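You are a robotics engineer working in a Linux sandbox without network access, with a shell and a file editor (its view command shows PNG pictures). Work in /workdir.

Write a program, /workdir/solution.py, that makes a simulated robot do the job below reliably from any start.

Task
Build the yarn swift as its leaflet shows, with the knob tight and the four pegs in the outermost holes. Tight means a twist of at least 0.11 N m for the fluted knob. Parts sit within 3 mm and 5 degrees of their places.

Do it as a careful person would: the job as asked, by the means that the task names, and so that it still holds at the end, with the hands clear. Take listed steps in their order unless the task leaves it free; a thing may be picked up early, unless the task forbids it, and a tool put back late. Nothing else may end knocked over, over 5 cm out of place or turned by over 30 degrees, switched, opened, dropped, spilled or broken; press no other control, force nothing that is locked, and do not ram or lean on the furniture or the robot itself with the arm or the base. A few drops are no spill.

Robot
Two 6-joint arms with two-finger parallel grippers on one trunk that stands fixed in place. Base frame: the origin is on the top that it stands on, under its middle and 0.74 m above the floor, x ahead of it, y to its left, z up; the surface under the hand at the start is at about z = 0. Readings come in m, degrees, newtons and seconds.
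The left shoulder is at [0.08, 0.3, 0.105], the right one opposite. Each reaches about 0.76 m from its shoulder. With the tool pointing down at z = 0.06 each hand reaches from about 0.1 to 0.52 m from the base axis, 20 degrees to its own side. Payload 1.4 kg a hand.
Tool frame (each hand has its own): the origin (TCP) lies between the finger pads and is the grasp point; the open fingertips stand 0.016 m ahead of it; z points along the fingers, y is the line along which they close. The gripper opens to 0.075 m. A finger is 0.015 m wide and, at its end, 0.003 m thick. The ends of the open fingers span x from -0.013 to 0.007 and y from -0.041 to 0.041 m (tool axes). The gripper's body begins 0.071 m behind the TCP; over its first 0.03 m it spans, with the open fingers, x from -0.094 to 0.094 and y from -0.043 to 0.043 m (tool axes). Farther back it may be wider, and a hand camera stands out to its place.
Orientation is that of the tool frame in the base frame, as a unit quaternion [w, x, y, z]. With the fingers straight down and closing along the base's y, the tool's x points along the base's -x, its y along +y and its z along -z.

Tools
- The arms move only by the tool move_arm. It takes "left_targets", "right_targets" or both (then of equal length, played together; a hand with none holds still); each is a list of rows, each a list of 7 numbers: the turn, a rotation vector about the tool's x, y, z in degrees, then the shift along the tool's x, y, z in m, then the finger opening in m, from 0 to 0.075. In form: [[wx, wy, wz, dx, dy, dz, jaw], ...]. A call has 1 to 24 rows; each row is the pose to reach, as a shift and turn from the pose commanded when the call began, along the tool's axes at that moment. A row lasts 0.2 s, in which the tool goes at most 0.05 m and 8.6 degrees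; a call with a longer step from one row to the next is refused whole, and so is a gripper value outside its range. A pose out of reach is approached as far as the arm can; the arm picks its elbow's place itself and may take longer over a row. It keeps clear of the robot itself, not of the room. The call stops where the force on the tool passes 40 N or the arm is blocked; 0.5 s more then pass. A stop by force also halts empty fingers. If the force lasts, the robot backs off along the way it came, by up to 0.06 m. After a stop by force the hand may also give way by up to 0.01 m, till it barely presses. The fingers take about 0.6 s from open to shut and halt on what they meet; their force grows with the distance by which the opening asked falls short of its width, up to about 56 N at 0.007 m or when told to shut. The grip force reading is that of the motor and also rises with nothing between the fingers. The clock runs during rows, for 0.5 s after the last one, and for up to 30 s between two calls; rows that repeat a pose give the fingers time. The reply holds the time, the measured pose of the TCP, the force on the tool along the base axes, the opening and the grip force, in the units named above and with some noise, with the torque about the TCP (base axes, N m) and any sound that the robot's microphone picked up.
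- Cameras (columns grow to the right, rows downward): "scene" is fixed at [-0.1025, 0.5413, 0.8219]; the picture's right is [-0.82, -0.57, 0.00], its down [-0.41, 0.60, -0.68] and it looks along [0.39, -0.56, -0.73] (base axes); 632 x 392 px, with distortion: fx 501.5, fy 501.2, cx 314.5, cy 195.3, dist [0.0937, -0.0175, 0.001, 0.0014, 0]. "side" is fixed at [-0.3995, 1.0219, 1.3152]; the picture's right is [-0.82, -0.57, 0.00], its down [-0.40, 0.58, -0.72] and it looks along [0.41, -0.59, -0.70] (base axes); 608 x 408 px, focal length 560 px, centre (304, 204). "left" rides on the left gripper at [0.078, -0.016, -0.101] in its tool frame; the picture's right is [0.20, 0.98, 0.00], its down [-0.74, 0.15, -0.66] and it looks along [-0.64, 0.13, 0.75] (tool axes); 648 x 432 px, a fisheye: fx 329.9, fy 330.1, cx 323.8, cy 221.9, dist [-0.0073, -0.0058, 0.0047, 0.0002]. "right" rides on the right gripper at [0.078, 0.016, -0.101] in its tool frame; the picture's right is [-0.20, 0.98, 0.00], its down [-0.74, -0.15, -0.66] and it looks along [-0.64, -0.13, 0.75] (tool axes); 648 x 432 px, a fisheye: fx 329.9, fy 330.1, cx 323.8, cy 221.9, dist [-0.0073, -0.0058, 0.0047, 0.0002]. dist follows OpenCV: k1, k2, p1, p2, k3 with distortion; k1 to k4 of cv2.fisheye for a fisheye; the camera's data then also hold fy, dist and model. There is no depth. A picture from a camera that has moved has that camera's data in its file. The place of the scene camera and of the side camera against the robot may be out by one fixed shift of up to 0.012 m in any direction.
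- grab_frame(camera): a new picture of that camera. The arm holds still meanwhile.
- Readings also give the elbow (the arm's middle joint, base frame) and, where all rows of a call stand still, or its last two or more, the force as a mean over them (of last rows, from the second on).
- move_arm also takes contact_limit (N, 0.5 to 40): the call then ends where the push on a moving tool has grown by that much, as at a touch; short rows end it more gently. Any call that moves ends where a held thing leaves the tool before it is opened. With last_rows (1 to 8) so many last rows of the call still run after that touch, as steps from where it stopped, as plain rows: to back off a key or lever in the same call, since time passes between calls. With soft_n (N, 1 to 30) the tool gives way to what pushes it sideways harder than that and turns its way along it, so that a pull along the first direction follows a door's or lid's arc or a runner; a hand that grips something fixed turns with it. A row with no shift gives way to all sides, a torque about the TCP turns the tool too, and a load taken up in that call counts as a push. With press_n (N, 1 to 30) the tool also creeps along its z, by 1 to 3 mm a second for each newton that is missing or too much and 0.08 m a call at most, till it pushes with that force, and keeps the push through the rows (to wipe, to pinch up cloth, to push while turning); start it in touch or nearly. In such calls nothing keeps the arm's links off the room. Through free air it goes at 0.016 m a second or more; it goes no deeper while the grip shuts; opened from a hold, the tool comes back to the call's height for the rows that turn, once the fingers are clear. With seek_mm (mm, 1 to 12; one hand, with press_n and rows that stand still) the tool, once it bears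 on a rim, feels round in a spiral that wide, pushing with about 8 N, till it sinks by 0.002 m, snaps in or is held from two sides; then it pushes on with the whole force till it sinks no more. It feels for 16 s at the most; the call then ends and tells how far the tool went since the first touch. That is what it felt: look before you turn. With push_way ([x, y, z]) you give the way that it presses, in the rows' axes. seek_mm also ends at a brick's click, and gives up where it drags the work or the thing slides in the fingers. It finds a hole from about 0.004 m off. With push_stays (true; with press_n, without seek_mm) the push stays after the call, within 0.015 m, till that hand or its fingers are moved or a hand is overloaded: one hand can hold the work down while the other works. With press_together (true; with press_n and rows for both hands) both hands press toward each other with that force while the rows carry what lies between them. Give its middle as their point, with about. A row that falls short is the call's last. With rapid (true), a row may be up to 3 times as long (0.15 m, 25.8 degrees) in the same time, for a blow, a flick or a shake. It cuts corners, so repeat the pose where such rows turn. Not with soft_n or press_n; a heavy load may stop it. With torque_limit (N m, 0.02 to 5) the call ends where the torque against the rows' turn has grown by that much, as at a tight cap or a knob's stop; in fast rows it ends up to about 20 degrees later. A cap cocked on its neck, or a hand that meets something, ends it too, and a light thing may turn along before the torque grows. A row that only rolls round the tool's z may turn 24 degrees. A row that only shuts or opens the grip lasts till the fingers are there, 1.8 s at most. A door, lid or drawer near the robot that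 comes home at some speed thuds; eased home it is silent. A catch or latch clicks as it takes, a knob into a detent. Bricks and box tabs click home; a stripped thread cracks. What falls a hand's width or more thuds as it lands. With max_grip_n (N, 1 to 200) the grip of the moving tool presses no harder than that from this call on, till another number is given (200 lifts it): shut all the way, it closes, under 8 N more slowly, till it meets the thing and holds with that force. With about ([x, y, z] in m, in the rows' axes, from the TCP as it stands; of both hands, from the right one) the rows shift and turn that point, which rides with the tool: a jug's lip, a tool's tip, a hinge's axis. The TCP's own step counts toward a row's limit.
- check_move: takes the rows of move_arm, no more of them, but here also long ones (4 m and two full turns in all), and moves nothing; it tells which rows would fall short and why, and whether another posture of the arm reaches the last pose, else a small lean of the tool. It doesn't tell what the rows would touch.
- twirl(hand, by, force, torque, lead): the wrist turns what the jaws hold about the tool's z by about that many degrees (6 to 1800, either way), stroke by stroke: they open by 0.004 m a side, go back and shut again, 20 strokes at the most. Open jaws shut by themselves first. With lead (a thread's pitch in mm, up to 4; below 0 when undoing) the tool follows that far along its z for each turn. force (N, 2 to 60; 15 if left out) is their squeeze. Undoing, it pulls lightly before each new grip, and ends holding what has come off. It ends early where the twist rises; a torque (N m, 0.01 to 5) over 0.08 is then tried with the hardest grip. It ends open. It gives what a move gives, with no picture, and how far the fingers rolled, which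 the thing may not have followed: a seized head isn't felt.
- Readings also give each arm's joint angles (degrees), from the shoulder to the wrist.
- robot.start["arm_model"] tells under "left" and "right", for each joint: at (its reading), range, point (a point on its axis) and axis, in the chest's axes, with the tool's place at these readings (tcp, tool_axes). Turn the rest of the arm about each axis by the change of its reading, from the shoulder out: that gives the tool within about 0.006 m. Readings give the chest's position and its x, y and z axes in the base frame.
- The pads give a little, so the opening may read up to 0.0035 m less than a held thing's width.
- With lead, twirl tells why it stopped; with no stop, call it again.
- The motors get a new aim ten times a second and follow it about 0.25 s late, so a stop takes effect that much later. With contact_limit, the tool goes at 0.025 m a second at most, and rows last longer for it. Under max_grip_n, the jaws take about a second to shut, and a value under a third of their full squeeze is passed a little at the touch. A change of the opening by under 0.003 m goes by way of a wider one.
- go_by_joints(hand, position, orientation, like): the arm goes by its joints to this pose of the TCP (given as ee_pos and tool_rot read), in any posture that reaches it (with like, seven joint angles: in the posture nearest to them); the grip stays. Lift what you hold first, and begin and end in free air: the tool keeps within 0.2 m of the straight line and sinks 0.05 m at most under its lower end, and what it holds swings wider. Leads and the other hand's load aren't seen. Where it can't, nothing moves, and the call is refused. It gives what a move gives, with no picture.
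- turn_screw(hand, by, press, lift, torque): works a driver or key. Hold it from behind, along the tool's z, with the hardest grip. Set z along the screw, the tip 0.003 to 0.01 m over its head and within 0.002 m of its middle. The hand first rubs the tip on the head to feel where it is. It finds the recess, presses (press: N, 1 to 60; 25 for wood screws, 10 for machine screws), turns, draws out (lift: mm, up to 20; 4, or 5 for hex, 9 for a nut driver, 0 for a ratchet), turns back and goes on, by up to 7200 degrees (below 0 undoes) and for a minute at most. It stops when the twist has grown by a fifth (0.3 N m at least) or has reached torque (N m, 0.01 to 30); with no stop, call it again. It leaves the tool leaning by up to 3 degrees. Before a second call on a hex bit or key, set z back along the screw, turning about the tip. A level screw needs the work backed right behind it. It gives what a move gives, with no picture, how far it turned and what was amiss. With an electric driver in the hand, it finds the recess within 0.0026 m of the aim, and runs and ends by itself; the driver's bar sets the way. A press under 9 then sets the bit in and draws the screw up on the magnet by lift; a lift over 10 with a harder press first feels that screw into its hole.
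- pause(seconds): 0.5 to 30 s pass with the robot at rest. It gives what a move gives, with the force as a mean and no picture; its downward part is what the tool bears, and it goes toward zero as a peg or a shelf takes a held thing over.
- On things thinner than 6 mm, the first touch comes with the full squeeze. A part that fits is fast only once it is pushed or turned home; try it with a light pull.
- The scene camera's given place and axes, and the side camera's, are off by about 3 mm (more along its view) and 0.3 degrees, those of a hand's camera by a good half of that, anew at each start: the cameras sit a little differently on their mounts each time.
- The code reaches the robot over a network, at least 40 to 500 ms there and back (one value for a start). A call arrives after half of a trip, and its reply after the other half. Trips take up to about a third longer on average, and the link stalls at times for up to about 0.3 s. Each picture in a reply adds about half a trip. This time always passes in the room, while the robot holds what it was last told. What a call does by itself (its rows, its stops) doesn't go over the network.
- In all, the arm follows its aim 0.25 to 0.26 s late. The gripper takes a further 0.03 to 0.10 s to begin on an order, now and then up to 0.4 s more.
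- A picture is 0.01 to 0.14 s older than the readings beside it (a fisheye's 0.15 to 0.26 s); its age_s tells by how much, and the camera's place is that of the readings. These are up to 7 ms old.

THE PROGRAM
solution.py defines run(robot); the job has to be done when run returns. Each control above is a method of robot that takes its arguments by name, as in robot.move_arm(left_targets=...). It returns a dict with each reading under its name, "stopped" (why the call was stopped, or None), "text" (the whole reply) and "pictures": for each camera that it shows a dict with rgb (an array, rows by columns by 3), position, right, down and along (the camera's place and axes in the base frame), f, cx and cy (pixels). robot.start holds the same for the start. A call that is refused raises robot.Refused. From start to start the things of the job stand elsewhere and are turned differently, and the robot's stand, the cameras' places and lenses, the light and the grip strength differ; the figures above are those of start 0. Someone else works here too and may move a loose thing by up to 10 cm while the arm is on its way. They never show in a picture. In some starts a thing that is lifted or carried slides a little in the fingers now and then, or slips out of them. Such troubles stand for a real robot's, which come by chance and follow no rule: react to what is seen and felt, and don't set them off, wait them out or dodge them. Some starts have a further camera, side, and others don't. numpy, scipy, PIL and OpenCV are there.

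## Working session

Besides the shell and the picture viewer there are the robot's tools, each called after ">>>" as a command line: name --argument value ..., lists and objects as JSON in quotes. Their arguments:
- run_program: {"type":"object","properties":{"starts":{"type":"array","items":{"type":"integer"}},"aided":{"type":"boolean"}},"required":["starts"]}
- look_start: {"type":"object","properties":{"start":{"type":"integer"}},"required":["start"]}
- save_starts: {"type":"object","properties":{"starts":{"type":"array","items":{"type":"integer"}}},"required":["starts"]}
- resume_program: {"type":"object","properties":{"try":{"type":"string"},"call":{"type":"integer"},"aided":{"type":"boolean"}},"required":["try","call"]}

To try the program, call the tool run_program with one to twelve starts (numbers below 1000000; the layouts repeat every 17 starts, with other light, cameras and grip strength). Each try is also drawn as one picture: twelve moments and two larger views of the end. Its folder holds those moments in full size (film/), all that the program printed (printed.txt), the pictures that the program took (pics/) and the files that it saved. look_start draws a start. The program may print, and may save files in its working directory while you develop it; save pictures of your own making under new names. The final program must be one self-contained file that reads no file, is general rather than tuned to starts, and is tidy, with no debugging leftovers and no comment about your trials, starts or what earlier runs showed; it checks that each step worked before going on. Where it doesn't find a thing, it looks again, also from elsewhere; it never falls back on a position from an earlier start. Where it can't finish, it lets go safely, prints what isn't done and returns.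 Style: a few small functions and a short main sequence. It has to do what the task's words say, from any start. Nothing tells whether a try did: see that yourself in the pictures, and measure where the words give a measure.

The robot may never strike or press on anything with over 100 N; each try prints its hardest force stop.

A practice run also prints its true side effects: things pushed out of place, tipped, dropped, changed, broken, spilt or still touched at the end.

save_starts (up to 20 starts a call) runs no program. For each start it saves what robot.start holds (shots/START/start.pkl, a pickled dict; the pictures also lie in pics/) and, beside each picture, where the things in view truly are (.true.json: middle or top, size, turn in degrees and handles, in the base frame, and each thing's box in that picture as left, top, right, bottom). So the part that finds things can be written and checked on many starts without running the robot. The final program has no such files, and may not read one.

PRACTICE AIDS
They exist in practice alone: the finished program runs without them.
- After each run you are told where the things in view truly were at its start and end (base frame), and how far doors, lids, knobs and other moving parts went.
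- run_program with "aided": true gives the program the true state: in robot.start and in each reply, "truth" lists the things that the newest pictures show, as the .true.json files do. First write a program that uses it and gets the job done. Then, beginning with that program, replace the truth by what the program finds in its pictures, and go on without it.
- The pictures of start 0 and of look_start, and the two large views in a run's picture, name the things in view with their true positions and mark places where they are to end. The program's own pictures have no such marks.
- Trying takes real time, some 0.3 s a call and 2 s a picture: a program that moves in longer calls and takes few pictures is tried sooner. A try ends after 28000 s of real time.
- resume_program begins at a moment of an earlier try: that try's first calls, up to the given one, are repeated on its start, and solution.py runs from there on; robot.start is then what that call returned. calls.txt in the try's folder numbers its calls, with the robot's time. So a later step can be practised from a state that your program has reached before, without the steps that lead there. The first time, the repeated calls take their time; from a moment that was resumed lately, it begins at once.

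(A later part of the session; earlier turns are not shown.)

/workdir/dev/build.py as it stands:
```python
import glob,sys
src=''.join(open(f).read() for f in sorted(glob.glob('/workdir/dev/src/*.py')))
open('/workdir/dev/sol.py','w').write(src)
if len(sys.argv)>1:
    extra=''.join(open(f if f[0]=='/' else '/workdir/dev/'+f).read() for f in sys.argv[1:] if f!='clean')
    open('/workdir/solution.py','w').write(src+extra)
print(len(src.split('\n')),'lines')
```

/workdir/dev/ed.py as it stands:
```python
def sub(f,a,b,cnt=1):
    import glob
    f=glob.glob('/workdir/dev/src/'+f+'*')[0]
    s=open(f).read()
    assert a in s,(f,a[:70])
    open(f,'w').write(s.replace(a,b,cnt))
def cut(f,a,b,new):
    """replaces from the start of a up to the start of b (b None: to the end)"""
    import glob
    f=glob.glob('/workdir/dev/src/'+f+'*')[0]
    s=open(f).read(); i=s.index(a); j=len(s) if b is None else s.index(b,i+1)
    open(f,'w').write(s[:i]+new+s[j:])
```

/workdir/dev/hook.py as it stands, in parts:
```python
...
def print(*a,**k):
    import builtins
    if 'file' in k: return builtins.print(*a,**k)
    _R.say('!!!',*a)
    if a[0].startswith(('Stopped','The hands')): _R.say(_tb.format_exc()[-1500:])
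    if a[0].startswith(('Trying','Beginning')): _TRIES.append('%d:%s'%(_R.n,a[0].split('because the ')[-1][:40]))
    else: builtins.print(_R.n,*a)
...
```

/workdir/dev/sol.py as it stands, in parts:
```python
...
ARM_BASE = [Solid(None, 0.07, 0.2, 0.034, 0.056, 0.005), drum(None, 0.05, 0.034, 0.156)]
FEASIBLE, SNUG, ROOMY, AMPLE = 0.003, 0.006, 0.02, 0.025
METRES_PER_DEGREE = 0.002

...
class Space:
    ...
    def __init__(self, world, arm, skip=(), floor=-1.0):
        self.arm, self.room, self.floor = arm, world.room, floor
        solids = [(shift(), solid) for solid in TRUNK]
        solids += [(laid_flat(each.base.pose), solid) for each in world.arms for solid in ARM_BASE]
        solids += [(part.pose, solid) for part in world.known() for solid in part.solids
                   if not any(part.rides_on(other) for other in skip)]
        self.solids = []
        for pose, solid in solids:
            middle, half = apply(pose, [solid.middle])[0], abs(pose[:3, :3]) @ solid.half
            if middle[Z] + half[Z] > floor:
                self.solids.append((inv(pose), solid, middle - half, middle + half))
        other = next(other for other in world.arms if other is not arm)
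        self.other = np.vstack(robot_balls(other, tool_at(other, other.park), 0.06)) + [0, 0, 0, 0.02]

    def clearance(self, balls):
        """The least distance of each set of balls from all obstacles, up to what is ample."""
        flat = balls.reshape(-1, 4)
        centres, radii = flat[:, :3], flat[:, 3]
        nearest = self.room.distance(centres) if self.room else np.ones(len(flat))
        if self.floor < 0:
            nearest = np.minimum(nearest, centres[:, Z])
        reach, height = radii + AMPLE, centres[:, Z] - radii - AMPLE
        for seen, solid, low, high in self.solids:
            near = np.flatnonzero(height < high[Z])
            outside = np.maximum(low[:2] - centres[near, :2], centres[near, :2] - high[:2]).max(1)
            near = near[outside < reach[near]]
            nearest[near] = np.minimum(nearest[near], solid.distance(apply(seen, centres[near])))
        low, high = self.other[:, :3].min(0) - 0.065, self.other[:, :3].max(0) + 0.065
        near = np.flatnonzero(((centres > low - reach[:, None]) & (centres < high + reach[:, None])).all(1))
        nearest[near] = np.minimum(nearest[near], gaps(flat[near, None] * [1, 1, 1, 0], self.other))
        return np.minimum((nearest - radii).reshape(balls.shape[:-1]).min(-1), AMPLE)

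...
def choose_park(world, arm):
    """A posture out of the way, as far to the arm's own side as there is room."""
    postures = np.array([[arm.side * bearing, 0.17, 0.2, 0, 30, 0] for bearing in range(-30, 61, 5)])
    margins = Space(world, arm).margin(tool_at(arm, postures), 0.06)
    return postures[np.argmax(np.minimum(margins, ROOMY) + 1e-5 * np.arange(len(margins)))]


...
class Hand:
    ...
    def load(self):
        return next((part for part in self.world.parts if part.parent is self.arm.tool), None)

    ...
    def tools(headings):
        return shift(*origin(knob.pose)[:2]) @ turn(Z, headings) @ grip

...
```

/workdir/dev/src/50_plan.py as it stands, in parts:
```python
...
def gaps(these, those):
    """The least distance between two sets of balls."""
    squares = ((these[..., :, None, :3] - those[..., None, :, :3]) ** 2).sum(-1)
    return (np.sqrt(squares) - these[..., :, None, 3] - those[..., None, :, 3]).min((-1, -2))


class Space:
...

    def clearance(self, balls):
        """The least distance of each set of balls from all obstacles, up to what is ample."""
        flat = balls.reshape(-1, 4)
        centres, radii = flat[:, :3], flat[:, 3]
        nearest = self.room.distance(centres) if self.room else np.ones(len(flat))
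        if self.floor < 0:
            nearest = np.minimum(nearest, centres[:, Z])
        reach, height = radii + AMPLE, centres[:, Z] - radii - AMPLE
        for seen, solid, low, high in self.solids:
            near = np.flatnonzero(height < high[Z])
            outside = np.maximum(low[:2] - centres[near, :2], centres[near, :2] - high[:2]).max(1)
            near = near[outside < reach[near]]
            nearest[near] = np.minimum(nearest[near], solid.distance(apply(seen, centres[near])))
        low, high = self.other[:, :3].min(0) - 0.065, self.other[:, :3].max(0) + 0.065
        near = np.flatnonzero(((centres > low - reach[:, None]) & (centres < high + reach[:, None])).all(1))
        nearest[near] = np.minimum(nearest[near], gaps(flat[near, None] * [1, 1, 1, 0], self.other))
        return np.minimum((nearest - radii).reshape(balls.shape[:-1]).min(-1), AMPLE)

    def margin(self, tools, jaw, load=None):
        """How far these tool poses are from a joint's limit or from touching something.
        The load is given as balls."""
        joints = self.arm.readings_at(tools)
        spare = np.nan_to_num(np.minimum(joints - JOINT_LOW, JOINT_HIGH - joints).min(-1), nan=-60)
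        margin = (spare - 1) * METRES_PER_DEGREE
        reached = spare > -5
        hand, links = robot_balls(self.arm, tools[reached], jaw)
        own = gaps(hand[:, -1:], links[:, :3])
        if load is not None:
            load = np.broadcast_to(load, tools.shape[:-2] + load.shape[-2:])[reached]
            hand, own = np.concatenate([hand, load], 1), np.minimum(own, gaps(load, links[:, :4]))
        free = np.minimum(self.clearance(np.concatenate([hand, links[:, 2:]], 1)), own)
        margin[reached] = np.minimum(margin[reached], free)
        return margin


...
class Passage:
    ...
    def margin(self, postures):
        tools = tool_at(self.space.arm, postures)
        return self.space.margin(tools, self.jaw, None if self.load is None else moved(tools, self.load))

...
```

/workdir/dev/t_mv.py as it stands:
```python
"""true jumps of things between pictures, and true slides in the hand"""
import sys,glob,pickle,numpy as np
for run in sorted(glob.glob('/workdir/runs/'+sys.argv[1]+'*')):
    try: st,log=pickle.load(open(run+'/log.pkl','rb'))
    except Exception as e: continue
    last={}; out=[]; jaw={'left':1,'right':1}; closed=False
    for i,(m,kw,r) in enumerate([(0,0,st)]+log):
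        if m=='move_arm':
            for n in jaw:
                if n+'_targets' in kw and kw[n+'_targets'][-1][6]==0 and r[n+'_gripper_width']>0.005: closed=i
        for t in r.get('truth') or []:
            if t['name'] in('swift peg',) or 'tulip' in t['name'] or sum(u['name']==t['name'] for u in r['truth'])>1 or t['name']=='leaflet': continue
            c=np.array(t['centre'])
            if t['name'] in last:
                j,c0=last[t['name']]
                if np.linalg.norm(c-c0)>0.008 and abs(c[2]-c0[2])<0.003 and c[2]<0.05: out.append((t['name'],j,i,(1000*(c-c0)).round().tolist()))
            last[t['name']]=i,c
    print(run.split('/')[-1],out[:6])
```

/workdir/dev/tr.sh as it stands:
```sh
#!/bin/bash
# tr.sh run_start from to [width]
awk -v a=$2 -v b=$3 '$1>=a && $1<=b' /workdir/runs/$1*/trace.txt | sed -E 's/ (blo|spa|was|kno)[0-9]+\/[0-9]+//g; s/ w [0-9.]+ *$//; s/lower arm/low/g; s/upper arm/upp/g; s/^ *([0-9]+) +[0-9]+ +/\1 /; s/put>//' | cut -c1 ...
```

```bash
cd /workdir/dev; for s in 79 60 75; do echo "--- $s"; grep -E '!!!|===' ../runs/030_start$s/trace.txt | cut -c1-220; done; python t_mv.py 030
```

```text
--- 79
 28    48 === PICK spacer right [193.2 -212.2 -0.0] posture [33.38 0.16 0.02 56.41 9.99 -0.00]
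 39    82 === PUT spacer right [226.2 0.5 26.4] posture [61.03 0.34 0.04 28.83 10.86 -0.03]
 63   119 === PICK foot left [226.0 -0.9 0.9] posture [-61.09 0.34 0.07 0.78 10.24 -0.09]
 78   157 === PUT foot left [211.0 29.1 0.0] posture [-60.88 0.31 0.07 -4.57 9.39 -0.05]
 84   167 === PICK lower arm left [415.0 286.0 -0.1] posture [-1.77 0.39 0.02 5.56 10.11 0.06]
 94   185 === PUT lower arm left [208.5 33.6 48.0] posture [-65.17 0.33 0.07 -45.38 10.36 0.23]
115   242 === PICK upper arm right [415.3 -219.7 -0.1] posture [7.86 0.36 0.02 -104.07 10.08 0.45]
127   269 !!! Trying again, because the upper arm does not lie well in the hand.
131   281 === PICK upper arm right [412.2 -219.3 0.0] posture [7.96 0.35 0.02 -103.58 9.99 0.04]
142   301 === PUT upper arm right [208.2 35.6 48.2] posture [60.91 0.37 0.07 -81.33 10.36 0.14]
163   343 === PICK washer right [206.2 -135.9 -0.1] posture [48.30 0.22 0.02 -78.57 -19.98 -0.00]
171   357 === PUT washer right [208.6 34.1 67.9] posture [66.05 0.37 0.09 -100.77 -20.07 0.11]
185   378 === PICK knob right [503.8 -158.2 -0.4] posture [17.72 0.47 0.02 24.81 19.97 0.00]
187   384 !!! Trying again, because the knob is not where it was.
189   390 === PICK knob right [440.1 -111.7 -0.0] posture [26.36 0.42 0.02 -31.95 10.00 -0.00]
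200   406 === PUT knob right [209.0 34.5 84.8] posture [66.00 0.37 0.10 4.79 10.36 -0.26]
346   769 === PICK peg left [452.3 158.9 8.9] posture [-19.83 0.42 0.12 13.53 25.09 0.19]
356   788 === PUT peg left [30.1 122.3 52.8] posture [-99.60 0.18 0.17 14.02 24.70 -0.33]
393   852 === PICK peg left [408.7 153.4 9.0] posture [-22.86 0.38 0.12 16.85 20.05 0.21]
407   877 === PUT peg left [296.4 215.5 53.1] posture [-19.70 0.25 0.17 7.90 20.13 1.43]
427   907 === PICK peg left [363.0 145.6 9.3] posture [-27.02 0.34 0.12 20.75 29.91 0.09]
439   926 === PUT peg left [390.9 -52.0 52.8] posture [-46.75 0.48 0.17 6.68 29.27 -0.43]
492  1007 !!! Trying again, because the peg does not find its hole.
493  1008 === PUT peg left [389.1 -53.5 53.6] posture [-47.06 0.48 0.17 -8.59 29.66 0.00]
512  1035 === PICK peg right [318.2 138.6 9.4] posture [59.54 0.51 0.12 9.34 30.10 -0.09]
526  1064 === PUT peg right [121.1 -145.6 52.8] posture [68.52 0.17 0.17 -4.28 30.50 -0.69]
545  1098 !!! The yarn swift is built.
546  1106 !!! retries 3 127:upper arm does not lie well in the hand. 187:knob is not where it was. 492:peg does not find its hole. calls 546 sim 1106 real 1583
--- 60
 29    43 === PICK spacer left [166.9 168.2 0.0] posture [-50.95 0.17 0.02 35.70 10.00 -0.01]
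 38    66 === PUT spacer left [387.7 196.8 26.3] posture [-17.49 0.34 0.04 2.17 10.74 0.01]
 59    90 === PICK foot left [384.7 197.4 0.7] posture [-17.52 0.34 0.07 2.94 9.88 -0.09]
 72   107 === PUT foot left [354.7 212.4 0.0] posture [-16.61 0.31 0.07 6.89 9.53 0.08]
 78   115 === PICK lower arm left [451.1 529.0 -0.2] posture [29.16 0.48 0.02 -17.10 19.99 0.01]
 88   130 === PUT lower arm left [348.3 215.1 48.1] posture [-19.90 0.33 0.07 -34.64 20.12 0.06]
114   180 === PICK upper arm left [255.8 -141.0 -0.2] posture [-63.36 0.50 0.02 45.09 19.93 -0.03]
122   193 === PUT upper arm left [347.6 215.3 48.2] posture [-11.94 0.32 0.07 47.93 19.65 0.07]
147   242 === PICK washer left [317.2 19.8 -0.2] posture [-47.45 0.38 0.02 15.93 10.06 0.01]
158   260 === PUT washer left [348.5 215.5 68.4] posture [-16.36 0.30 0.09 -7.12 10.32 0.29]
173   281 === PICK knob left [223.3 265.5 -0.8] posture [-11.91 0.17 0.02 44.48 29.88 -0.01]
184   299 === PUT knob left [348.0 214.9 85.3] posture [-16.50 0.30 0.10 23.50 30.49 0.03]
304   583 === PICK peg left [466.4 348.8 9.3] posture [6.89 0.41 0.12 -0.83 29.73 -0.21]
315   599 === PUT peg left [509.9 329.7 52.3] posture [3.87 0.45 0.17 1.06 29.86 -0.25]
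332   618 === PICK peg left [421.9 357.2 9.5] posture [9.02 0.37 0.12 -2.93 29.82 -0.17]
340   628 === PUT peg left [460.2 50.6 53.1] posture [-31.83 0.47 0.17 20.98 29.86 0.08]
373   670 === PICK peg left [377.6 364.7 9.7] posture [11.54 0.32 0.12 -5.48 24.95 -0.10]
384   686 === PUT peg left [232.3 377.9 53.7] posture [24.35 0.19 0.17 -20.20 25.27 0.55]
402   712 === PICK peg left [332.7 372.0 9.6] posture [14.80 0.28 0.12 21.36 19.95 -0.02]
413   727 === PUT peg left [193.6 86.5 54.2] posture [-57.85 0.25 0.17 7.93 20.11 -0.27]
431   755 !!! The yarn swift is built.
432   761 !!! retries 0 calls 432 sim 761 real 1260
--- 75
 28    49 === PICK spacer right [275.6 -169.8 -0.0] posture [31.14 0.25 0.02 13.59 9.98 0.00]
 40    82 === PUT spacer right [262.7 -12.4 26.5] posture [54.83 0.35 0.04 -9.81 10.30 -0.00]
 64   122 === PICK lower arm left [405.5 359.9 -0.1] posture [9.37 0.38 0.02 -5.07 10.11 0.03]
 76   169 === PUT lower arm left [262.9 -13.7 48.9] posture [-52.22 0.37 0.07 92.15 10.07 0.03]
102   230 === PICK upper arm right [456.8 -185.4 -0.2] posture [20.32 0.42 0.02 71.16 9.92 -0.42]
114   258 === PUT upper arm right [262.9 -14.0 48.5] posture [59.53 0.36 0.06 69.97 9.81 0.31]
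147   322 === PICK washer right [360.3 -205.9 -0.3] posture [17.41 0.31 0.02 42.48 20.00 -0.04]
158   343 === PUT washer right [263.7 -13.4 68.9] posture [54.60 0.35 0.09 4.27 20.16 0.28]
173   380 === PICK knob right [345.3 -355.1 -0.1] posture [-10.94 0.29 0.02 25.10 10.00 0.03]
182   397 === PUT knob right [263.8 -13.4 85.8] posture [54.64 0.35 0.11 -26.33 10.67 0.13]
355   806 === PICK peg left [388.8 167.0 9.2] posture [-21.96 0.35 0.12 3.93 25.25 -0.27]
363   820 === PUT peg left [451.7 82.1 52.7] posture [-29.00 0.45 0.17 11.78 24.61 -0.70]
405   883 === PICK peg left [343.3 169.8 9.1] posture [-24.58 0.31 0.12 -8.43 20.14 -0.26]
415   900 === PUT peg left [183.2 168.2 53.7] posture [-46.79 0.18 0.17 -1.56 20.13 0.10]
434   934 === PICK peg left [299.0 172.4 9.1] posture [-28.03 0.27 0.12 54.78 24.98 -0.25]
444   952 === PUT peg left [95.8 -99.8 54.2] posture [-84.86 0.40 0.17 -8.39 25.22 0.12]
446   960 !!! Trying again, because the left arm was stopped (left hand out of reach, approached as far as the arm can).
447   962 === PUT peg left [95.9 -99.7 54.4] posture [-84.83 0.40 0.17 -8.40 25.22 0.08]
448   963 !!! Trying again, because the left arm was stopped (left hand out of reach, approached as far as the arm can).
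449   964 === PUT peg left [95.9 -99.7 54.4] posture [-84.83 0.40 0.17 -8.40 25.22 0.08]
450   965 !!! Trying again, because the left arm was stopped (left hand out of reach, approached as far as the arm can).
451   966 === PUT peg left [219.9 97.7 53.4] posture [-51.62 0.26 0.17 33.54 24.96 -0.07]
472  1002 === PICK peg right [219.4 97.5 52.9] posture [68.15 0.43 0.17 -11.07 24.62 -0.09]
488  1034 === PUT peg right [95.9 -100.3 54.2] posture [79.82 0.20 0.17 -8.70 24.91 0.49]
505  1064 === PICK peg right [253.4 174.4 9.2] posture [67.84 0.51 0.12 19.22 29.76 -0.04]
515  1083 === PUT peg right [365.3 -187.6 54.1] posture [20.30 0.33 0.17 21.82 29.99 -0.17]
540  1127 !!! The yarn swift is built.
541  1132 !!! retries 3 446:left arm was stopped (left hand out of r 448:left arm was stopped (left hand out of r 450:left arm was stopped (left hand out of r calls 541 sim 1132 real 1673
030_start60 []
030_start75 []
030_start79 [('fluted knob', 185, 186, [-64.0, 48.0, 0.0])]
```

```bash
cd /workdir/dev; cat resume.py; ./tr.sh 030_start75 434 452 330; python - <<'E'
import pickle
st,log=pickle.load(open('/workdir/runs/030_start75/log.pkl','rb'))
for i in (444,445,446,447):
    m,kw,r=log[i]; print(i+1,m,{k:v for k,v in r.items() if 'reach' in k or 'joint' in k or 'elbow' in k or 'ee_pos' in k})
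print(log[445][2]['text'][:1500])
E
```

```text
def _restore(robot):
    import pickle,base64,zlib,io
    class U(pickle.Unpickler):
        def find_class(s,mod,name): return globals()[name] if mod=='sol' else super().find_class(mod,name)
    W,H=U(io.BytesIO(zlib.decompress(base64.b64decode(_STATE)))).load()
    for h in H: h.robot=robot
    for p in W.parts: p.become(p.kind)
    return W,H
def _run(robot): _experiment(*_restore(robot))
434 LOOK check_seat foo100/37 low100/71 upp98/63 peg94/55 peg95/49 peg90/60 peg err [-1.7 0.3 1.0] tilt 0.3/0 upp err [-1.0 0.8 0.7] tilt 0.3/0 yaw -0.1
434 SITE 0.36/1 [0.0 0.0 -0.7]
434 === PICK peg left [299.0 172.4 9.1] posture [-28.03 0.27 0.12 54.78 24.98 -0.25]
435 l pick>travel 14 tcp [298.1 174.3 157.8] lag [-0.2 0.7 -0.8 0.6 0.2 -0.6] miss [-0.9 1.2 -0.6]
436 LOOK pick low100/64 peg100/76 peg97/76 peg92/39 peg100/63 peg err [-1.5 0.4 -0.2] tilt 0.2/0
437 l pick>settle 3 tcp [297.1 173.6 148.5] lag [-0.3 0.2 -0.3 0.0 0.5 -0.6] miss [-1.1 1.2 -0.7]
438 LOOK pick low100/64 peg100/80 peg98/78 peg89/46 peg100/63 peg err [-1.5 0.3 -0.2] tilt 0.2/0
439 l pick>settle 4 tcp [299.3 172.6 123.2] lag [-0.3 0.1 -0.3 0.6 0.3 -0.7] miss [1.0 0.4 -0.8]
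440 l pick>settle 4 tcp [299.3 171.9 124.0] lag [-0.1 0.0 -0.0 0.4 0.2 -0.5] miss [0.9 -0.6 0.0]
441 l pick>settle 4 tcp [297.9 172.5 122.9] lag [-0.1 0.0 -0.3 0.4 0.3 -0.4] miss [-0.5 0.0 -1.3]
442 l pick>set_jaw 3 tcp [298.0 172.7 122.8] lag [-0.2 0.1 -0.3 0.5 0.4 -0.3] miss [-0.4 0.2 -1.3]
443 l pick>settle 5 tcp [298.3 173.1 157.6] lag [-0.4 0.2 -0.5 0.6 0.4 -0.5] miss [-0.0 0.9 -1.5]
444 LOOK pick low100/64 peg100/79 peg*100/58 peg90/43 peg99/63  inhand [47.9 -0.3 103.3] peg err [-1.7 0.5 0.8] tilt 0.5/0
444 === PUT peg left [95.8 -99.8 54.2] posture [-84.86 0.40 0.17 -8.39 25.22 0.12]
445 l travel 16 tcp [246.3 11.3 230.1] lag [-0.1 0.5 -0.7 0.2 -0.0 -0.2] miss [-0.7 2.5 -0.9]
446 l travel 15 tcp [109.2 -90.6 204.0] lag [-2.0 1.2 -0.5 -0.8 -0.5 1.9] miss [14.2 8.6 4.1] w 19.4 left hand out of reach, approached as far as the arm can left hand out of reach, approached as far as the arm can: row 13 (row 13: the arm would meet the other arm; short by 0.015 m and 4.0 degrees)
446 !!! Trying again, because the left arm was stopped (left hand out of reach, approached as far as the arm can).
447 l recover>rise 3 tcp [109.2 -90.6 204.0] lag [-0.0 0.6 -2.4 1.9 0.1 -0.3] miss [-0.0 -0.0 -6.1] w 19.4 left hand out of reach, approached as far as the arm can left hand out of reach, approached as far as the arm can: row 1 (row 1: the arm would meet the other arm; short by 0.006 m and 0.0 degrees)
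447 === PUT peg left [95.9 -99.7 54.4] posture [-84.83 0.40 0.17 -8.40 25.22 0.08]
448 l travel 4 tcp [109.1 -90.6 203.9] lag [-2.0 1.5 -1.2 -0.2 -0.6 1.9] miss [13.9 8.6 3.5] w 19.4 left hand out of reach, approached as far as the arm can left hand out of reach, approached as far as the arm can: row 1 (row 1: the arm would meet the other arm; short by 0.009 m and 2.0 degrees)
448 !!! Trying again, because the left arm was stopped (left hand out of reach, approached as far as the arm can).
449 l recover>rise 3 tcp [109.1 -90.6 203.9] lag [-0.0 0.7 -2.5 2.0 0.1 -0.3] miss [-0.0 -0.0 -6.3] w 19.4 left hand out of reach, approached as far as the arm can left hand out of reach, approached as far as the arm can: row 1 (row 1: the arm would meet the other arm; short by 0.006 m and 0.0 degrees)
449 === PUT peg left [95.9 -99.7 54.4] posture [-84.83 0.40 0.17 -8.40 25.22 0.08]
450 l travel 4 tcp [109.1 -90.6 203.9] lag [-2.0 1.5 -1.2 -0.2 -0.6 1.9] miss [13.9 8.6 3.5] w 19.4 left hand out of reach, approached as far as the arm can left hand out of reach, approached as far as the arm can: row 1 (row 1: the arm would meet the other arm; short by 0.008 m and 2.0 degrees)
450 !!! Trying again, because the left arm was stopped (left hand out of reach, approached as far as the arm can).
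451 l recover>rise 3 tcp [109.1 -90.6 203.9] lag [-0.0 0.7 -2.5 2.0 0.1 -0.3] miss [-0.0 -0.0 -6.3] w 19.4 left hand out of reach, approached as far as the arm can left hand out of reach, approached as far as the arm can: row 1 (row 1: the arm would meet the other arm; short by 0.006 m and 0.0 degrees)
451 === PUT peg left [219.9 97.7 53.4] posture [-51.62 0.26 0.17 33.54 24.96 -0.07]
452 l travel 19 tcp [217.8 96.6 198.1] lag [0.4 -0.3 -0.0 0.0 0.1 0.4] miss [-2.3 -1.7 -1.4]
445 move_arm {'left_ee_pos': [0.2393, -0.0098, 0.2442], 'left_joint angles': [59.4, 5.2, 0.0, 73.9, 70.8, 93.9, 19.0], 'left_elbow': [0.082, 0.2621, 0.3679], 'right_ee_pos': [0.1456, -0.4434, 0.2017], 'right_joint angles': [-58.3, -37.3, 0.0, 113.6, 73.4, 90.7, -0.9], 'right_elbow': [-0.014, -0.1811, 0.315], "left joints allow a turn about the tool's z of": [140.0, -100.0]}
446 move_arm {'left_ee_pos': [0.092, -0.1163, 0.2191], 'left_joint angles': [85.9, 17.1, 0.0, 65.6, 66.8, 89.5, -4.9], 'left_elbow': [0.0671, 0.203, 0.3571], 'left hand out of reach, approached as far as the arm can': 'row 13 (row 13: the arm would meet the other arm; short by 0.015 m and 4.0 degrees)', 'right_ee_pos': [0.1456, -0.4434, 0.2017], 'right_joint angles': [-58.3, -37.3, 0.0, 113.6, 73.4, 90.7, -0.9], 'right_elbow': [-0.014, -0.1811, 0.315], "left joints allow a turn about the tool's z of": [0.0, -120.0]}
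447 move_arm {'left_ee_pos': [0.092, -0.1163, 0.2191], 'left_joint angles': [85.9, 17.1, 0.0, 65.6, 66.8, 89.5, -4.9], 'left_elbow': [0.0671, 0.203, 0.3571], 'left hand out of reach, approached as far as the arm can': 'row 1 (row 1: the arm would meet the other arm; short by 0.006 m and 0.0 degrees)', 'right_ee_pos': [0.1456, -0.4434, 0.2017], 'right_joint angles': [-58.3, -37.3, 0.0, 113.6, 73.4, 90.7, -0.9], 'right_elbow': [-0.014, -0.1811, 0.315], "left joints allow a turn about the tool's z of": [0.0, -120.0]}
448 move_arm {'left_ee_pos': [0.0919, -0.1163, 0.219], 'left_joint angles': [85.9, 17.1, 0.0, 65.6, 66.8, 89.5, -4.9], 'left_elbow': [0.0671, 0.203, 0.3571], 'left hand out of reach, approached as far as the arm can': 'row 1 (row 1: the arm would meet the other arm; short by 0.009 m and 2.0 degrees)', 'right_ee_pos': [0.1456, -0.4434, 0.2017], 'right_joint angles': [-58.3, -37.3, 0.0, 113.6, 73.4, 90.7, -0.9], 'right_elbow': [-0.014, -0.1811, 0.315], "left joints allow a turn about the tool's z of": [0.0, -120.0]}
time_s: 960.5
left_ee_pos: [0.092, -0.1163, 0.2191]
left_tool_rot: [0.198, 0.688, 0.676, -0.175]
left_wrist_force: [-1.2, 0.4, 0.7]
left_wrist_torque: [0.03, 0.01, 0.03]
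left_gripper_width: 0.0194
left_grip_force: 54.0
left_joint angles: [85.9, 17.1, 0.0, 65.6, 66.8, 89.5, -4.9]
left_elbow: [0.0671, 0.203, 0.3571]
left hand out of reach, approached as far as the arm can: row 13 (row 13: the arm would meet the other arm; short by 0.015 m and 4.0 degrees)
right_ee_pos: [0.1456, -0.4434, 0.2017]
right_tool_rot: [0.225, 0.464, 0.846, -0.134]
right_wrist_force: [-0.6, 0.6, -0.5]
right_wrist_torque: [0.01, 0.01, 0.02]
right_gripper_width: 0.0619
right_grip_force: 0.1
right_joint angles: [-58.3, -37.3, 0.0, 113.6, 73.4, 90.7, -0.9]
right_elbow: [-0.014, -0.1811, 0.315]
left joints allow a turn about the tool's z of: [0.0, -120.0]
chest position: [-0.0, 0.0002, 0.1052]
chest axes: [[1.0, 0.0, 0.0], [0.0, 1.0, 0.0], [0.0, 0.0, 1.0]]
```

```bash
cd /workdir/dev; cat t_gap.py; OMP_NUM_THREADS=1 python t_gap.py 030 2>&1 | tail; cat mkstate.py
```

```text
from sol import *
import pickle,glob
np.set_printoptions(precision=3,suppress=True,linewidth=200)
def scan(run):
    st,log=pickle.load(open(run+'/log.pkl','rb')); W=World(st); out=[]
    for i,(k,kw,r) in enumerate(log):
        if k!='move_arm': continue
        B=[]
        for a in W.arms:
            T=a.read_tool(r); J=joints_for(inv(a.stand)@T); L=link_poses(J); jaw=r[a.name+'_gripper_width']
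            f=FINGER_BALLS+[0,jaw/2,0,0]; hand=np.vstack([f,f*[1,-1,1,1],HAND_BALLS,[*origin(a.mount),0.028]])
            B.append(np.vstack([moved(T,hand)]+[moved(a.stand@L[k],b) for k,b in LINK_BALLS.items()]))
        D=cdist(B[0][:,:3],B[1][:,:3])-B[0][:,3:]-B[1][:,3]; key=[r[x] for x in r if 'reach' in x]
        out.append((D.min(),i+1,np.unravel_index(D.argmin(),D.shape),key[0][:70] if key else ''))
    return out
o=scan('/workdir/runs/028_start75')
for x in o:
    if x[3]: print('%.3f'%x[0],x[1],int(x[2][0]),int(x[2][1]),x[3])
print([('%.3f'%x[0],x[1]) for x in sorted(o) if not x[3]][:10])
for run in sorted(glob.glob('/workdir/runs/02[0-8]*')):
    try: o=scan(run)
    except Exception as e: continue
    x=min(o); print(run[-11:],'%.3f'%x[0],x[1],int(x[2][0]),int(x[2][1]),{y[3].split(': ')[-1].split(';')[0] for y in o if y[3]})
W=World(pickle.load(open('/workdir/runs/028_start75/log.pkl','rb'))[0]); a=W.arms[1]
for d,z,t in [(0.17,0.2,30),(0.17,0.2,15),(0.17,0.2,0),(0.2,0.2,10),(0.17,0.26,20),(0.2,0.26,20),(0.22,0.2,20),(0.25,0.2,30),(0.2,0.3,30),(0.14,0.2,0),(0.15,0.2,10)]:
    T=tool_at(a,[0,d,z,0,t,0]); h,l=robot_balls(a,T,0.06); b=np.vstack([h,l])
    print(d,z,t,a.readings_at(T),'back %.3f front %.3f own %.3f'%((b[:,0]-b[:,3]).min()-0.06,(b[:,0]+b[:,3]).max()-0.06,gaps(h[-1:],l[:3])))
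0.17 0.2 15 [ -0.    -23.004 104.543  83.462   0.     -0.   ] back -0.125 front 0.278 own 0.043
0.17 0.2 0 [ -0.    -10.193  96.569  93.624   0.     -0.   ] back -0.069 front 0.325 own 0.038
0.2 0.2 10 [ -0.    -12.493  97.417  85.076   0.     -0.   ] back -0.079 front 0.324 own 0.055
0.17 0.26 20 [ -0.    -20.911  88.422  92.489   0.     -0.   ] back -0.116 front 0.262 own 0.050
0.2 0.26 20 [ -0.    -15.341  85.069  90.272   0.     -0.   ] back -0.092 front 0.292 own 0.060
0.22 0.2 20 [ -0.    -17.35  101.713  75.637   0.     -0.   ] back -0.101 front 0.312 own 0.068
0.25 0.2 30 [ -0.    -20.397 106.247  64.15    0.     -0.   ] back -0.114 front 0.307 own 0.086
0.2 0.3 30 [ -0.    -18.536  78.457  90.08    0.     -0.   ] back -0.106 front 0.257 own 0.067
0.14 0.2 0 [ -0.    -16.404 101.207  95.197   0.     -0.   ] back -0.097 front 0.295 own 0.030
0.15 0.2 10 [ -0.    -22.681 104.168  88.513   0.     -0.   ] back -0.124 front 0.274 own 0.034
"""mkstate.py run version n1 n2 ...: the program's state after these calls -> runs/.../state_n.py (embeds it)"""
from replay import *
import base64,zlib
run=glob.glob('/workdir/runs/'+sys.argv[1]+'*')[0]; m=module(sys.argv[2]); N=[int(a) for a in sys.argv[3:]]; R=Robot(run,max(N)+1); H=[]
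init=m.Hand.__init__
def init2(h,*a): init(h,*a); H.append(h)
m.Hand.__init__=init2; m.print=lambda *a:None; do=R._do
def do2(name):
    if R.n in N:
        keep=[(h.robot,h.view,h.traces) for h in H]
        for h in H:
            h.robot,h.traces=None,[]
            if h.view: h.view=copy.copy(h.view); h.view.tones=h.view.clear=h.view.glare=None
        blob=pickle.dumps((H[0].world,H)); open(run+'/state_%d.pkl'%R.n,'wb').write(blob)
        open(run+'/state_%d.py'%R.n,'w').write('\n_STATE=%r\n'%base64.b64encode(zlib.compress(blob)))
        for h,k in zip(H,keep): h.robot,h.view,h.traces=k
    return do(name)
R._do=do2
try: m.run(R)
except Done: pass
```

```bash
cd /workdir/dev; sed -e 's#028_start75#030_start75#' -e '/^for run in sorted/,$d' t_gap.py > /tmp/tg.py; cp /tmp/tg.py t_gap2.py; OMP_NUM_THREADS=1 python t_gap2.py; sed -e '/^for run in sorted/,$d' t_gap.py > t_gap2.py;  OMP_NUM_THREADS=1 python t_gap2.py; cat replay.py
```

```text
0.023 446 18 27 row 13 (row 13: the arm would meet the other arm; short by 0.015 m and
0.023 447 18 27 row 1 (row 1: the arm would meet the other arm; short by 0.006 m and 0
0.023 448 18 27 row 1 (row 1: the arm would meet the other arm; short by 0.009 m and 2
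0.023 449 18 27 row 1 (row 1: the arm would meet the other arm; short by 0.006 m and 0
0.023 450 18 27 row 1 (row 1: the arm would meet the other arm; short by 0.008 m and 2
0.023 451 18 27 row 1 (row 1: the arm would meet the other arm; short by 0.006 m and 0
[('0.132', 476), ('0.133', 474), ('0.133', 477), ('0.133', 479), ('0.134', 480), ('0.134', 481), ('0.134', 482), ('0.135', 483), ('0.135', 484), ('0.135', 486)]
0.010 314 33 28 row 2 (row 2: the arm would meet the other arm; short by 0.009 m and 0
0.017 315 33 28 row 2 (row 2: the arm would meet the other arm; short by 0.006 m and 0
0.017 316 33 28 row 1 (row 1: the arm would meet the other arm; short by 0.001 m and 4
0.013 317 33 28 row 1 (row 1: the arm would meet the other arm; short by 0.005 m and 0
0.010 366 33 28 row 2 (row 2: the arm would meet the other arm; short by 0.009 m and 0
0.015 367 33 28 row 2 (row 2: the arm would meet the other arm; short by 0.006 m and 0
0.010 370 33 28 row 2 (row 2: the arm would meet the other arm; short by 0.01 m and 0.
0.010 371 33 28 row 1 (row 1: the arm would meet the other arm; short by 0.01 m and 0.
0.008 374 33 28 row 2 (row 2: the arm would meet the other arm; short by 0.005 m and 0
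0.015 375 33 28 row 2 (row 2: the arm would meet the other arm; short by 0.004 m and 0
0.009 409 33 28 row 8 (row 8: the arm would meet the other arm; short by 0.006 m and 2
0.009 423 33 28 row 4 (row 4: the arm would meet the other arm; short by 0.003 m and 0
0.010 424 33 28 row 2 (row 2: the arm would meet the other arm; short by 0.013 m and 0
0.008 427 33 28 row 1 (row 1: the arm would meet the other arm; short by 0.008 m and 0
0.009 428 33 28 row 1 (row 1: the arm would meet the other arm; short by 0.006 m and 0
0.010 498 33 28 row 1 (row 1: the arm would meet the other arm; short by 0.009 m and 0
0.011 523 18 26 row 1 (row 1: the arm would meet the other arm; short by 0.005 m and 0
[('0.008', 522), ('0.008', 416), ('0.008', 413), ('0.008', 519), ('0.008', 422), ('0.008', 521), ('0.009', 415), ('0.009', 418), ('0.009', 414), ('0.009', 357)]
"""Replays a logged run with the code that made it; keeps a snapshot of the world before each look."""
import sys,glob,pickle,os,importlib.util,copy
sys.path.insert(0,'/workdir/dev')
import numpy as np, cv2
from PIL import Image
from vis import save,grid,crop
np.set_printoptions(precision=4,suppress=True,linewidth=200)
def module(path,name='sol'):
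    src=open(path).read().split('# ================================================================ development hook')[0]
    import types; m=types.ModuleType(name); sys.modules[name]=m; exec(compile(src,path,'exec'),m.__dict__); return m
class Done(BaseException): pass
class Robot:
    class Refused(Exception): pass
    def __init__(s,run,stop=10**9):
        s.run=run; s.start,s.log=pickle.load(open(run+'/log.pkl','rb')); s.n=0; s.stop=stop
        s.pics=sorted((f for f in glob.glob(run+'/pics/*.png') if not os.path.basename(f).startswith('000')),key=lambda f:int(os.path.basename(f).split('_')[0])); s.k=0
    def _do(s,name):
        if s.n>=min(len(s.log),s.stop): raise Done
        m,kw,r=s.log[s.n]; s.n+=1
        if m!=name: print('desync at',s.n); raise Done
        if name=='grab_frame':
            r=copy.deepcopy(r)
            for c in r['pictures']: r['pictures'][c]['rgb']=np.array(Image.open(s.pics[s.k]).convert('RGB')); s.k+=1
            s.reply=r
        return r
    def move_arm(s,**kw): return s._do('move_arm')
    def grab_frame(s,**kw): return s._do('grab_frame')
def snapshots(run,version,stop=10**9):
    """call number -> pickled (world, arm name, picture, jaw, table tone, truth), just before the picture is digested"""
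    m=module(version); R=Robot(run,stop); S={}; snap=m.Hand.snap
    def snap2(h):
        tone=h.view and h.view.table; v=snap(h); room,h.world.room=h.world.room,None
        S[R.n]=pickle.dumps((h.world,h.arm.name,R.pics[R.k-1],{k:x for k,x in R.reply['pictures'][h.arm.name].items() if k!='rgb'},h.width,tone,R.reply.get('truth'))); h.world.room=room; return v
    m.Hand.snap=snap2
    try: m.run(R)
    except Done: pass
    pickle.dump(S,open(run+'/snaps.pkl','wb')); return S
def state(run,n,m):
    W,name,f,pic,jaw,tone,truth=pickle.loads(pickle.load(open(run+'/snaps.pkl','rb'))[n])
    for p in W.parts: p.become(p.kind)
    pic['rgb']=np.array(Image.open(f).convert('RGB')); arm=[a for a in W.arms if a.name==name][0]
    log=pickle.load(open(run+'/log.pkl','rb'))[1]; arm.latest=arm.read_tool([r for k,kw,r in log[:n] if k=='move_arm'][-1])
    return W,m.View(arm,pic,jaw,tone),pic['rgb'],truth
def draw(view,rgb,traces,k=2):
    im=cv2.resize(rgb,None,fx=k,fy=k,interpolation=cv2.INTER_CUBIC)
    edge=cv2.morphologyEx(np.uint8(cv2.resize(view.clear,None,fx=k,fy=k)<0.5),cv2.MORPH_GRADIENT,np.ones((2,2)))>0; im[edge]=(0,255,255)
    for t in traces:
        for u,a,f in zip(t.pixels,t.agrees(),t.found):
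            cv2.circle(im,tuple(int(v) for v in np.round(((u+0.5)*k-0.5)*8)),10 if k>1 else 5,(0,255,0) if a else (255,255,0) if f else (255,0,0),-1,cv2.LINE_AA,3)
    return im
if __name__=='__main__':
    print(len(snapshots(sys.argv[1],sys.argv[2],int(sys.argv[3]) if len(sys.argv)>3 else 10**9)))
```

```bash
cd /workdir/dev; python - <<'E'
from ed import *
sub('50','+ [0, 0, 0, 0.02]\n','+ [0, 0, 0, ARMS_APART]\n')
sub('50','''        low, high = self.other[:, :3].min(0) - 0.065, self.other[:, :3].max(0) + 0.065
''','''        low, high = (self.other[:, :3] - self.other[:, 3:]).min(0), (self.other[:, :3] + self.other[:, 3:]).max(0)
''')
sub('50','FEASIBLE, SNUG, ROOMY, AMPLE = 0.003, 0.006, 0.02, 0.025\n','FEASIBLE, SNUG, ROOMY, AMPLE, ARMS_APART = 0.003, 0.006, 0.02, 0.025, 0.045\n')
sub('50','''    """A posture out of the way, as far to the arm's own side as there is room."""
    postures = np.array([[arm.side * bearing, 0.17, 0.2, 0, 30, 0] for bearing in range(-30, 61, 5)])
''','''    """A posture out of the way, as far to the arm's own side as there is room; at best with the elbow drawn in."""
    postures = np.array([[arm.side * bearing, 0.17, 0.2, 0, 30, 0] for bearing in range(-30, 61, 5)]
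                        + [[arm.side * 60, 0.2, 0.2, 0, tilt, 0] for tilt in (30, 20, 10)])
''')
E
python build.py; grep -n "park" src/*.py | head -20; export OMP_NUM_THREADS=1 OPENBLAS_NUM_THREADS=1; (python t_dry.py "range(0,9)" > /tmp/d1.txt 2>&1 & python t_dry.py "range(9,17)" > /tmp/d2.txt 2>&1; wait); cat /tmp/d1.txt /tmp/d2.txt; python - <<'E'
from off import *
for s in range(17):
    W=pickle.load(open(f'/tmp/w{s}.pkl','rb'))
    for a in W.arms: a.park=np.array([0,0.17,0.2,0,30,0])
    print(s,[choose_park(W,a)[[0,1,4]] for a in W.arms])
E
```

```text
1967 lines
src/20_filter.py:107:        self.park = np.array([0, 0.17, 0.2, 0, 30, 0])
src/50_plan.py:64:        self.other = np.vstack(robot_balls(other, tool_at(other, other.park), 0.06)) + [0, 0, 0, ARMS_APART]
src/50_plan.py:535:def choose_park(world, arm):
src/60_motion.py:17:        self.view, self.traces, self.parked = None, [], False
src/60_motion.py:33:        self.width, self.parked = reply[self.arm.name + "_gripper_width"], False
src/60_motion.py:101:    def park(self):
src/60_motion.py:102:        if not self.parked:
src/60_motion.py:103:            self.arm.park = choose_park(self.world, self.arm)
src/60_motion.py:104:            self.pass_to(tool_at(self.arm, self.arm.park))
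src/60_motion.py:105:            self.parked = True
src/60_motion.py:109:        self.partner.park()
src/70_job.py:321:    for action in [lambda: put_down(world, hands)] + [hand.park for hand in hands.values()]:
0 R:spa | L:low | R:upp | R:was | R:kno stroke180 | R:peg | R:peg | L:peg | R:peg calls 135 t 20
1 R:spa | mv80 R:kno R:foo R:low DRAG[17 -9 0 m8] R:was | R:upp | R:was | R:kno stroke180 | R:peg | R:peg | R:peg | R:peg calls 157 t 32
2 R:spa | mv87 R:foo L:low | R:upp | R:was | R:kno stroke180 | L:peg | L:peg | R:peg | R:peg calls 146 t 39
3 L:spa | mv15 R:foo L:low | R:upp | R:was | L:kno stroke120 | L:peg | L:peg | L:peg | L:peg R:peg calls 158 t 39
4 L:spa | L:low | L:upp | L:was | R:kno L:kno stroke180 | L:peg | L:peg | L:peg | L:peg calls 141 t 39
5 DRAG[31 -29 -2 m16] L:low R:spa | mv30 R:foo L:low L7 | R:upp | R:was | R:kno stroke180 | L:peg | R:peg | R:peg | L:peg calls 159 t 40
6 L:spa | mv94 L:foo L:low | L:upp | R:was | R:kno stroke120 | L:peg | L:peg | L:peg | L:peg R:peg calls 154 t 41
7 R:spa | L:low | R:upp | R:was | R:kno stroke180 | L:peg | L:peg | R:peg | L:peg R:peg calls 148 t 51
8 R:spa | L:low | R:upp | R:was | R:kno stroke180 | L:peg | R:peg | L:peg | R:peg calls 135 t 18
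9 L:spa | mv45 L:foo L:low | L:upp | L:was | L:kno stroke180 | L:peg | L:peg | L:peg | L:peg calls 138 t 18
10 R:spa | mv45 R:foo L:low | R:upp | R:was | R:kno stroke120 | L:peg | L:peg | L:peg | L:peg R:peg calls 155 t 36
11 R:spa | mv42 L:foo L:low | R:upp | R:was | R:kno stroke180 | L:peg | L:peg | L:peg | R:peg calls 143 t 36
12 R:spa | mv80 R:foo L:low | R:upp | R:was | R:kno stroke120 | L:peg | L:peg | L:peg | R:peg calls 144 t 37
13 R:spa | mv42 R:foo L:low R:low | R:upp | R:was | R:kno stroke180 | R:peg | R:peg | R:peg | R:peg calls 152 t 40
14 R:spa | R:low | R:upp | R:was | R:kno stroke180 | R:peg | R:peg | L:peg | R:peg calls 133 t 15
15 L:spa | L:low | R:upp | L:was | L:kno stroke180 | L:peg | L:peg | L:peg | L:peg calls 134 t 16
16 DRAG[25 9 2 m18] R:upp DRAG[16 10 0 m19] R:was R:spa | mv117 R:foo L:low | R:upp | R:was | R:kno stroke180 | L:peg | R:peg | L:peg | R:peg calls 162 t 37
0 [array([60. ,  0.2, 20. ]), array([-60. ,   0.2,  20. ])]
1 [array([60. ,  0.2, 30. ]), array([-60. ,   0.2,  20. ])]
2 [array([60. ,  0.2, 30. ]), array([-60. ,   0.2,  20. ])]
3 [array([60. ,  0.2, 30. ]), array([-60.  ,   0.17,  30.  ])]
4 [array([60. ,  0.2, 30. ]), array([-20.  ,   0.17,  30.  ])]
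5 [array([60. ,  0.2, 30. ]), array([-60. ,   0.2,  30. ])]
6 [array([60. ,  0.2, 30. ]), array([-60.  ,   0.17,  30.  ])]
7 [array([60. ,  0.2, 20. ]), array([-60. ,   0.2,  30. ])]
8 [array([60. ,  0.2, 20. ]), array([-60. ,   0.2,  20. ])]
9 [array([60. ,  0.2, 30. ]), array([-25.  ,   0.17,  30.  ])]
10 [array([60. ,  0.2, 30. ]), array([-60. ,   0.2,  30. ])]
11 [array([60. ,  0.2, 30. ]), array([-60. ,   0.2,  20. ])]
12 [array([60. ,  0.2, 30. ]), array([-60. ,   0.2,  20. ])]
13 [array([60. ,  0.2, 20. ]), array([-60. ,   0.2,  20. ])]
14 [array([60. ,  0.2, 20. ]), array([-60. ,   0.2,  30. ])]
15 [array([60. ,  0.2, 20. ]), array([-20.  ,   0.17,  30.  ])]
16 [array([60. ,  0.2, 30. ]), array([-60. ,   0.2,  20. ])]
```

```bash
cd /workdir/dev; python - <<'E'
from ed import *
sub('50',' + [0, 0, 0, ARMS_APART]\n','\n')
sub('50','''    def clearance(self, balls):
        """The least distance of each set of balls from all obstacles, up to what is ample."""
''','''    def clearance(self, balls, apart=0.0):
        """The least distance of each set of balls from all obstacles, up to what is ample. The other arm
        is to be kept this much farther off."""
''')
sub('50','''        low, high = (self.other[:, :3] - self.other[:, 3:]).min(0), (self.other[:, :3] + self.other[:, 3:]).max(0)
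''','''        low, high = self.other[:, :3].min(0) - 0.045 - apart, self.other[:, :3].max(0) + 0.045 + apart
''')
sub('50','gaps(flat[near, None] * [1, 1, 1, 0], self.other))','gaps(flat[near, None] * [1, 1, 1, 0], self.other) - apart)')
cut('50','        own = gaps(hand[:, -1:], links[:, :3])','        margin[reached] =','''        free = np.minimum(self.clearance(np.concatenate([hand, links[:, 2:]], 1), ARMS_APART),
                          gaps(hand[:, -1:], links[:, :3]))
        if load is not None:
            load = np.broadcast_to(load, tools.shape[:-2] + load.shape[-2:])[reached]
            free = np.min([free, self.clearance(load), gaps(load, links[:, :4])], 0)
''')
sub('50','[[arm.side * 60, 0.2, 0.2, 0, tilt, 0] for tilt in (30, 20, 10)])','[[arm.side * 60, 0.2, 0.2, 0, 25, 0], [arm.side * 60, 0.23, 0.2, 0, 20, 0]])')
E
python build.py; sed -n 62,105p src/50_plan.py; export OMP_NUM_THREADS=1 OPENBLAS_NUM_THREADS=1; (python t_dry.py "range(0,9)" > /tmp/d1.txt 2>&1 & python t_dry.py "range(9,17)" > /tmp/d2.txt 2>&1; wait); cat /tmp/d1.txt /tmp/d2.txt; python - <<'E'
from off import *
for s in range(17):
    W=pickle.load(open(f'/tmp/w{s}.pkl','rb'))
    for a in W.arms: a.park=np.array([0,0.17,0.2,0,30,0])
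    print(s,[choose_park(W,a)[[0,1,4]].tolist() for a in W.arms])
E
```

```text
1968 lines
                self.solids.append((inv(pose), solid, middle - half, middle + half))
        other = next(other for other in world.arms if other is not arm)
        self.other = np.vstack(robot_balls(other, tool_at(other, other.park), 0.06))

    def clearance(self, balls, apart=0.0):
        """The least distance of each set of balls from all obstacles, up to what is ample. The other arm
        is to be kept this much farther off."""
        flat = balls.reshape(-1, 4)
        centres, radii = flat[:, :3], flat[:, 3]
        nearest = self.room.distance(centres) if self.room else np.ones(len(flat))
        if self.floor < 0:
            nearest = np.minimum(nearest, centres[:, Z])
        reach, height = radii + AMPLE, centres[:, Z] - radii - AMPLE
        for seen, solid, low, high in self.solids:
            near = np.flatnonzero(height < high[Z])
            outside = np.maximum(low[:2] - centres[near, :2], centres[near, :2] - high[:2]).max(1)
            near = near[outside < reach[near]]
            nearest[near] = np.minimum(nearest[near], solid.distance(apply(seen, centres[near])))
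        low, high = self.other[:, :3].min(0) - 0.045 - apart, self.other[:, :3].max(0) + 0.045 + apart
        near = np.flatnonzero(((centres > low - reach[:, None]) & (centres < high + reach[:, None])).all(1))
        nearest[near] = np.minimum(nearest[near], gaps(flat[near, None] * [1, 1, 1, 0], self.other) - apart)
        return np.minimum((nearest - radii).reshape(balls.shape[:-1]).min(-1), AMPLE)

    def margin(self, tools, jaw, load=None):
        """How far these tool poses are from a joint's limit or from touching something.
        The load is given as balls."""
        joints = self.arm.readings_at(tools)
        spare = np.nan_to_num(np.minimum(joints - JOINT_LOW, JOINT_HIGH - joints).min(-1), nan=-60)
        margin = (spare - 1) * METRES_PER_DEGREE
        reached = spare > -5
        hand, links = robot_balls(self.arm, tools[reached], jaw)
        free = np.minimum(self.clearance(np.concatenate([hand, links[:, 2:]], 1), ARMS_APART),
                          gaps(hand[:, -1:], links[:, :3]))
        if load is not None:
            load = np.broadcast_to(load, tools.shape[:-2] + load.shape[-2:])[reached]
            free = np.min([free, self.clearance(load), gaps(load, links[:, :4])], 0)
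        margin[reached] = np.minimum(margin[reached], free)
        return margin


def posture_of(arm, tool):
    """Bearing, distance and height of the tool from the shoulder, and its heading, tilt and lean."""
    x, y, _ = origin(tool) - origin(arm.stand)
    heading, pitch, lean = Rotation.from_matrix((tool @ DOWN)[:3, :3]).as_euler("ZYX", degrees=True)
0 R:spa | L:low | R:upp | R:was | R:kno stroke180 | R:peg | R:peg | L:peg | R:peg calls 135 t 27
1 R:spa | mv80 R:kno R:foo R:low DRAG[17 -9 0 m8] R:was | R:upp | R:was | R:kno stroke180 | R:peg | R:peg | R:peg | R:peg calls 157 t 59
2 R:spa | mv87 R:foo L:low | R:upp | R:was | R:kno stroke180 | L:peg | L:peg | R:peg | R:peg calls 146 t 72
3 L:spa | mv15 R:foo L:low | R:upp | R:was | L:kno stroke120 | L:peg | L:peg | L:peg | L:peg R:peg calls 158 t 68
4 L:spa | L:low | L:upp | L:was | R:kno L:kno stroke180 | L:peg | L:peg | L:peg | L:peg calls 141 t 53
5 DRAG[31 -29 -2 m16] L:low R:spa | mv30 R:foo L:low L13 | R:upp | R:was | R:kno stroke180 | L:peg | R:peg | R:peg | L:peg calls 157 t 50
6 L:spa | mv94 L:foo L:low | L:upp | R:was | R:kno stroke120 | L:peg | L:peg | L:peg | L:peg R:peg calls 154 t 43
7 R:spa | L:low | R:upp | R:was | R:kno stroke180 | L:peg | L:peg | L:peg | R:peg calls 134 t 40
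8 R:spa | L:low | R:upp | R:was | R:kno stroke180 | L:peg | R:peg | L:peg | R:peg calls 135 t 17
9 L:spa | mv45 L:foo L:low | L:upp | L:was | L:kno stroke180 | L:peg | L:peg | L:peg | L:peg calls 138 t 26
10 R:spa | mv45 R:foo L:low | R:upp | R:was | R:kno stroke120 | L:peg | L:peg | L:peg | L:peg R:peg calls 155 t 68
11 R:spa | mv42 L:foo L:low | R:upp | R:was | R:kno stroke180 | L:peg | L:peg | L:peg | R:peg calls 143 t 68
12 R:spa | mv80 R:foo L:low | R:upp | R:was | R:kno stroke120 | L:peg | L:peg | L:peg | R:peg calls 144 t 64
13 R:spa | mv42 R:foo L:low R:low | R:upp | R:was | R:kno stroke180 | R:peg | R:peg | R:peg | R:peg calls 152 t 53
14 R:spa | R:low | R:upp | R:was | R:kno stroke180 | R:peg | R:peg | L:peg | R:peg calls 133 t 17
15 L:spa | L:low | R:upp | L:was | L:kno stroke180 | L:peg | L:peg | L:peg | L:peg calls 134 t 19
16 DRAG[25 9 2 m18] R:upp DRAG[16 10 0 m19] R:was R:spa | mv117 R:foo L:low | R:upp | R:was | R:kno stroke180 | L:peg | R:peg | L:peg | R:peg calls 163 t 38
0 [[60.0, 0.23, 20.0], [-60.0, 0.23, 20.0]]
1 [[60.0, 0.23, 20.0], [-60.0, 0.23, 20.0]]
2 [[60.0, 0.2, 25.0], [-60.0, 0.23, 20.0]]
3 [[60.0, 0.2, 25.0], [-60.0, 0.17, 30.0]]
4 [[60.0, 0.23, 20.0], [-20.0, 0.17, 30.0]]
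5 [[60.0, 0.2, 25.0], [-60.0, 0.23, 20.0]]
6 [[60.0, 0.2, 25.0], [-60.0, 0.17, 30.0]]
7 [[60.0, 0.23, 20.0], [-60.0, 0.23, 20.0]]
8 [[60.0, 0.23, 20.0], [-60.0, 0.23, 20.0]]
9 [[60.0, 0.2, 25.0], [-25.0, 0.17, 30.0]]
10 [[60.0, 0.17, 30.0], [-60.0, 0.23, 20.0]]
11 [[60.0, 0.23, 20.0], [-60.0, 0.23, 20.0]]
12 [[60.0, 0.2, 25.0], [-60.0, 0.23, 20.0]]
13 [[60.0, 0.23, 20.0], [-60.0, 0.23, 20.0]]
14 [[60.0, 0.23, 20.0], [-60.0, 0.23, 20.0]]
15 [[60.0, 0.23, 20.0], [-20.0, 0.17, 30.0]]
16 [[60.0, 0.23, 20.0], [-60.0, 0.23, 20.0]]
```

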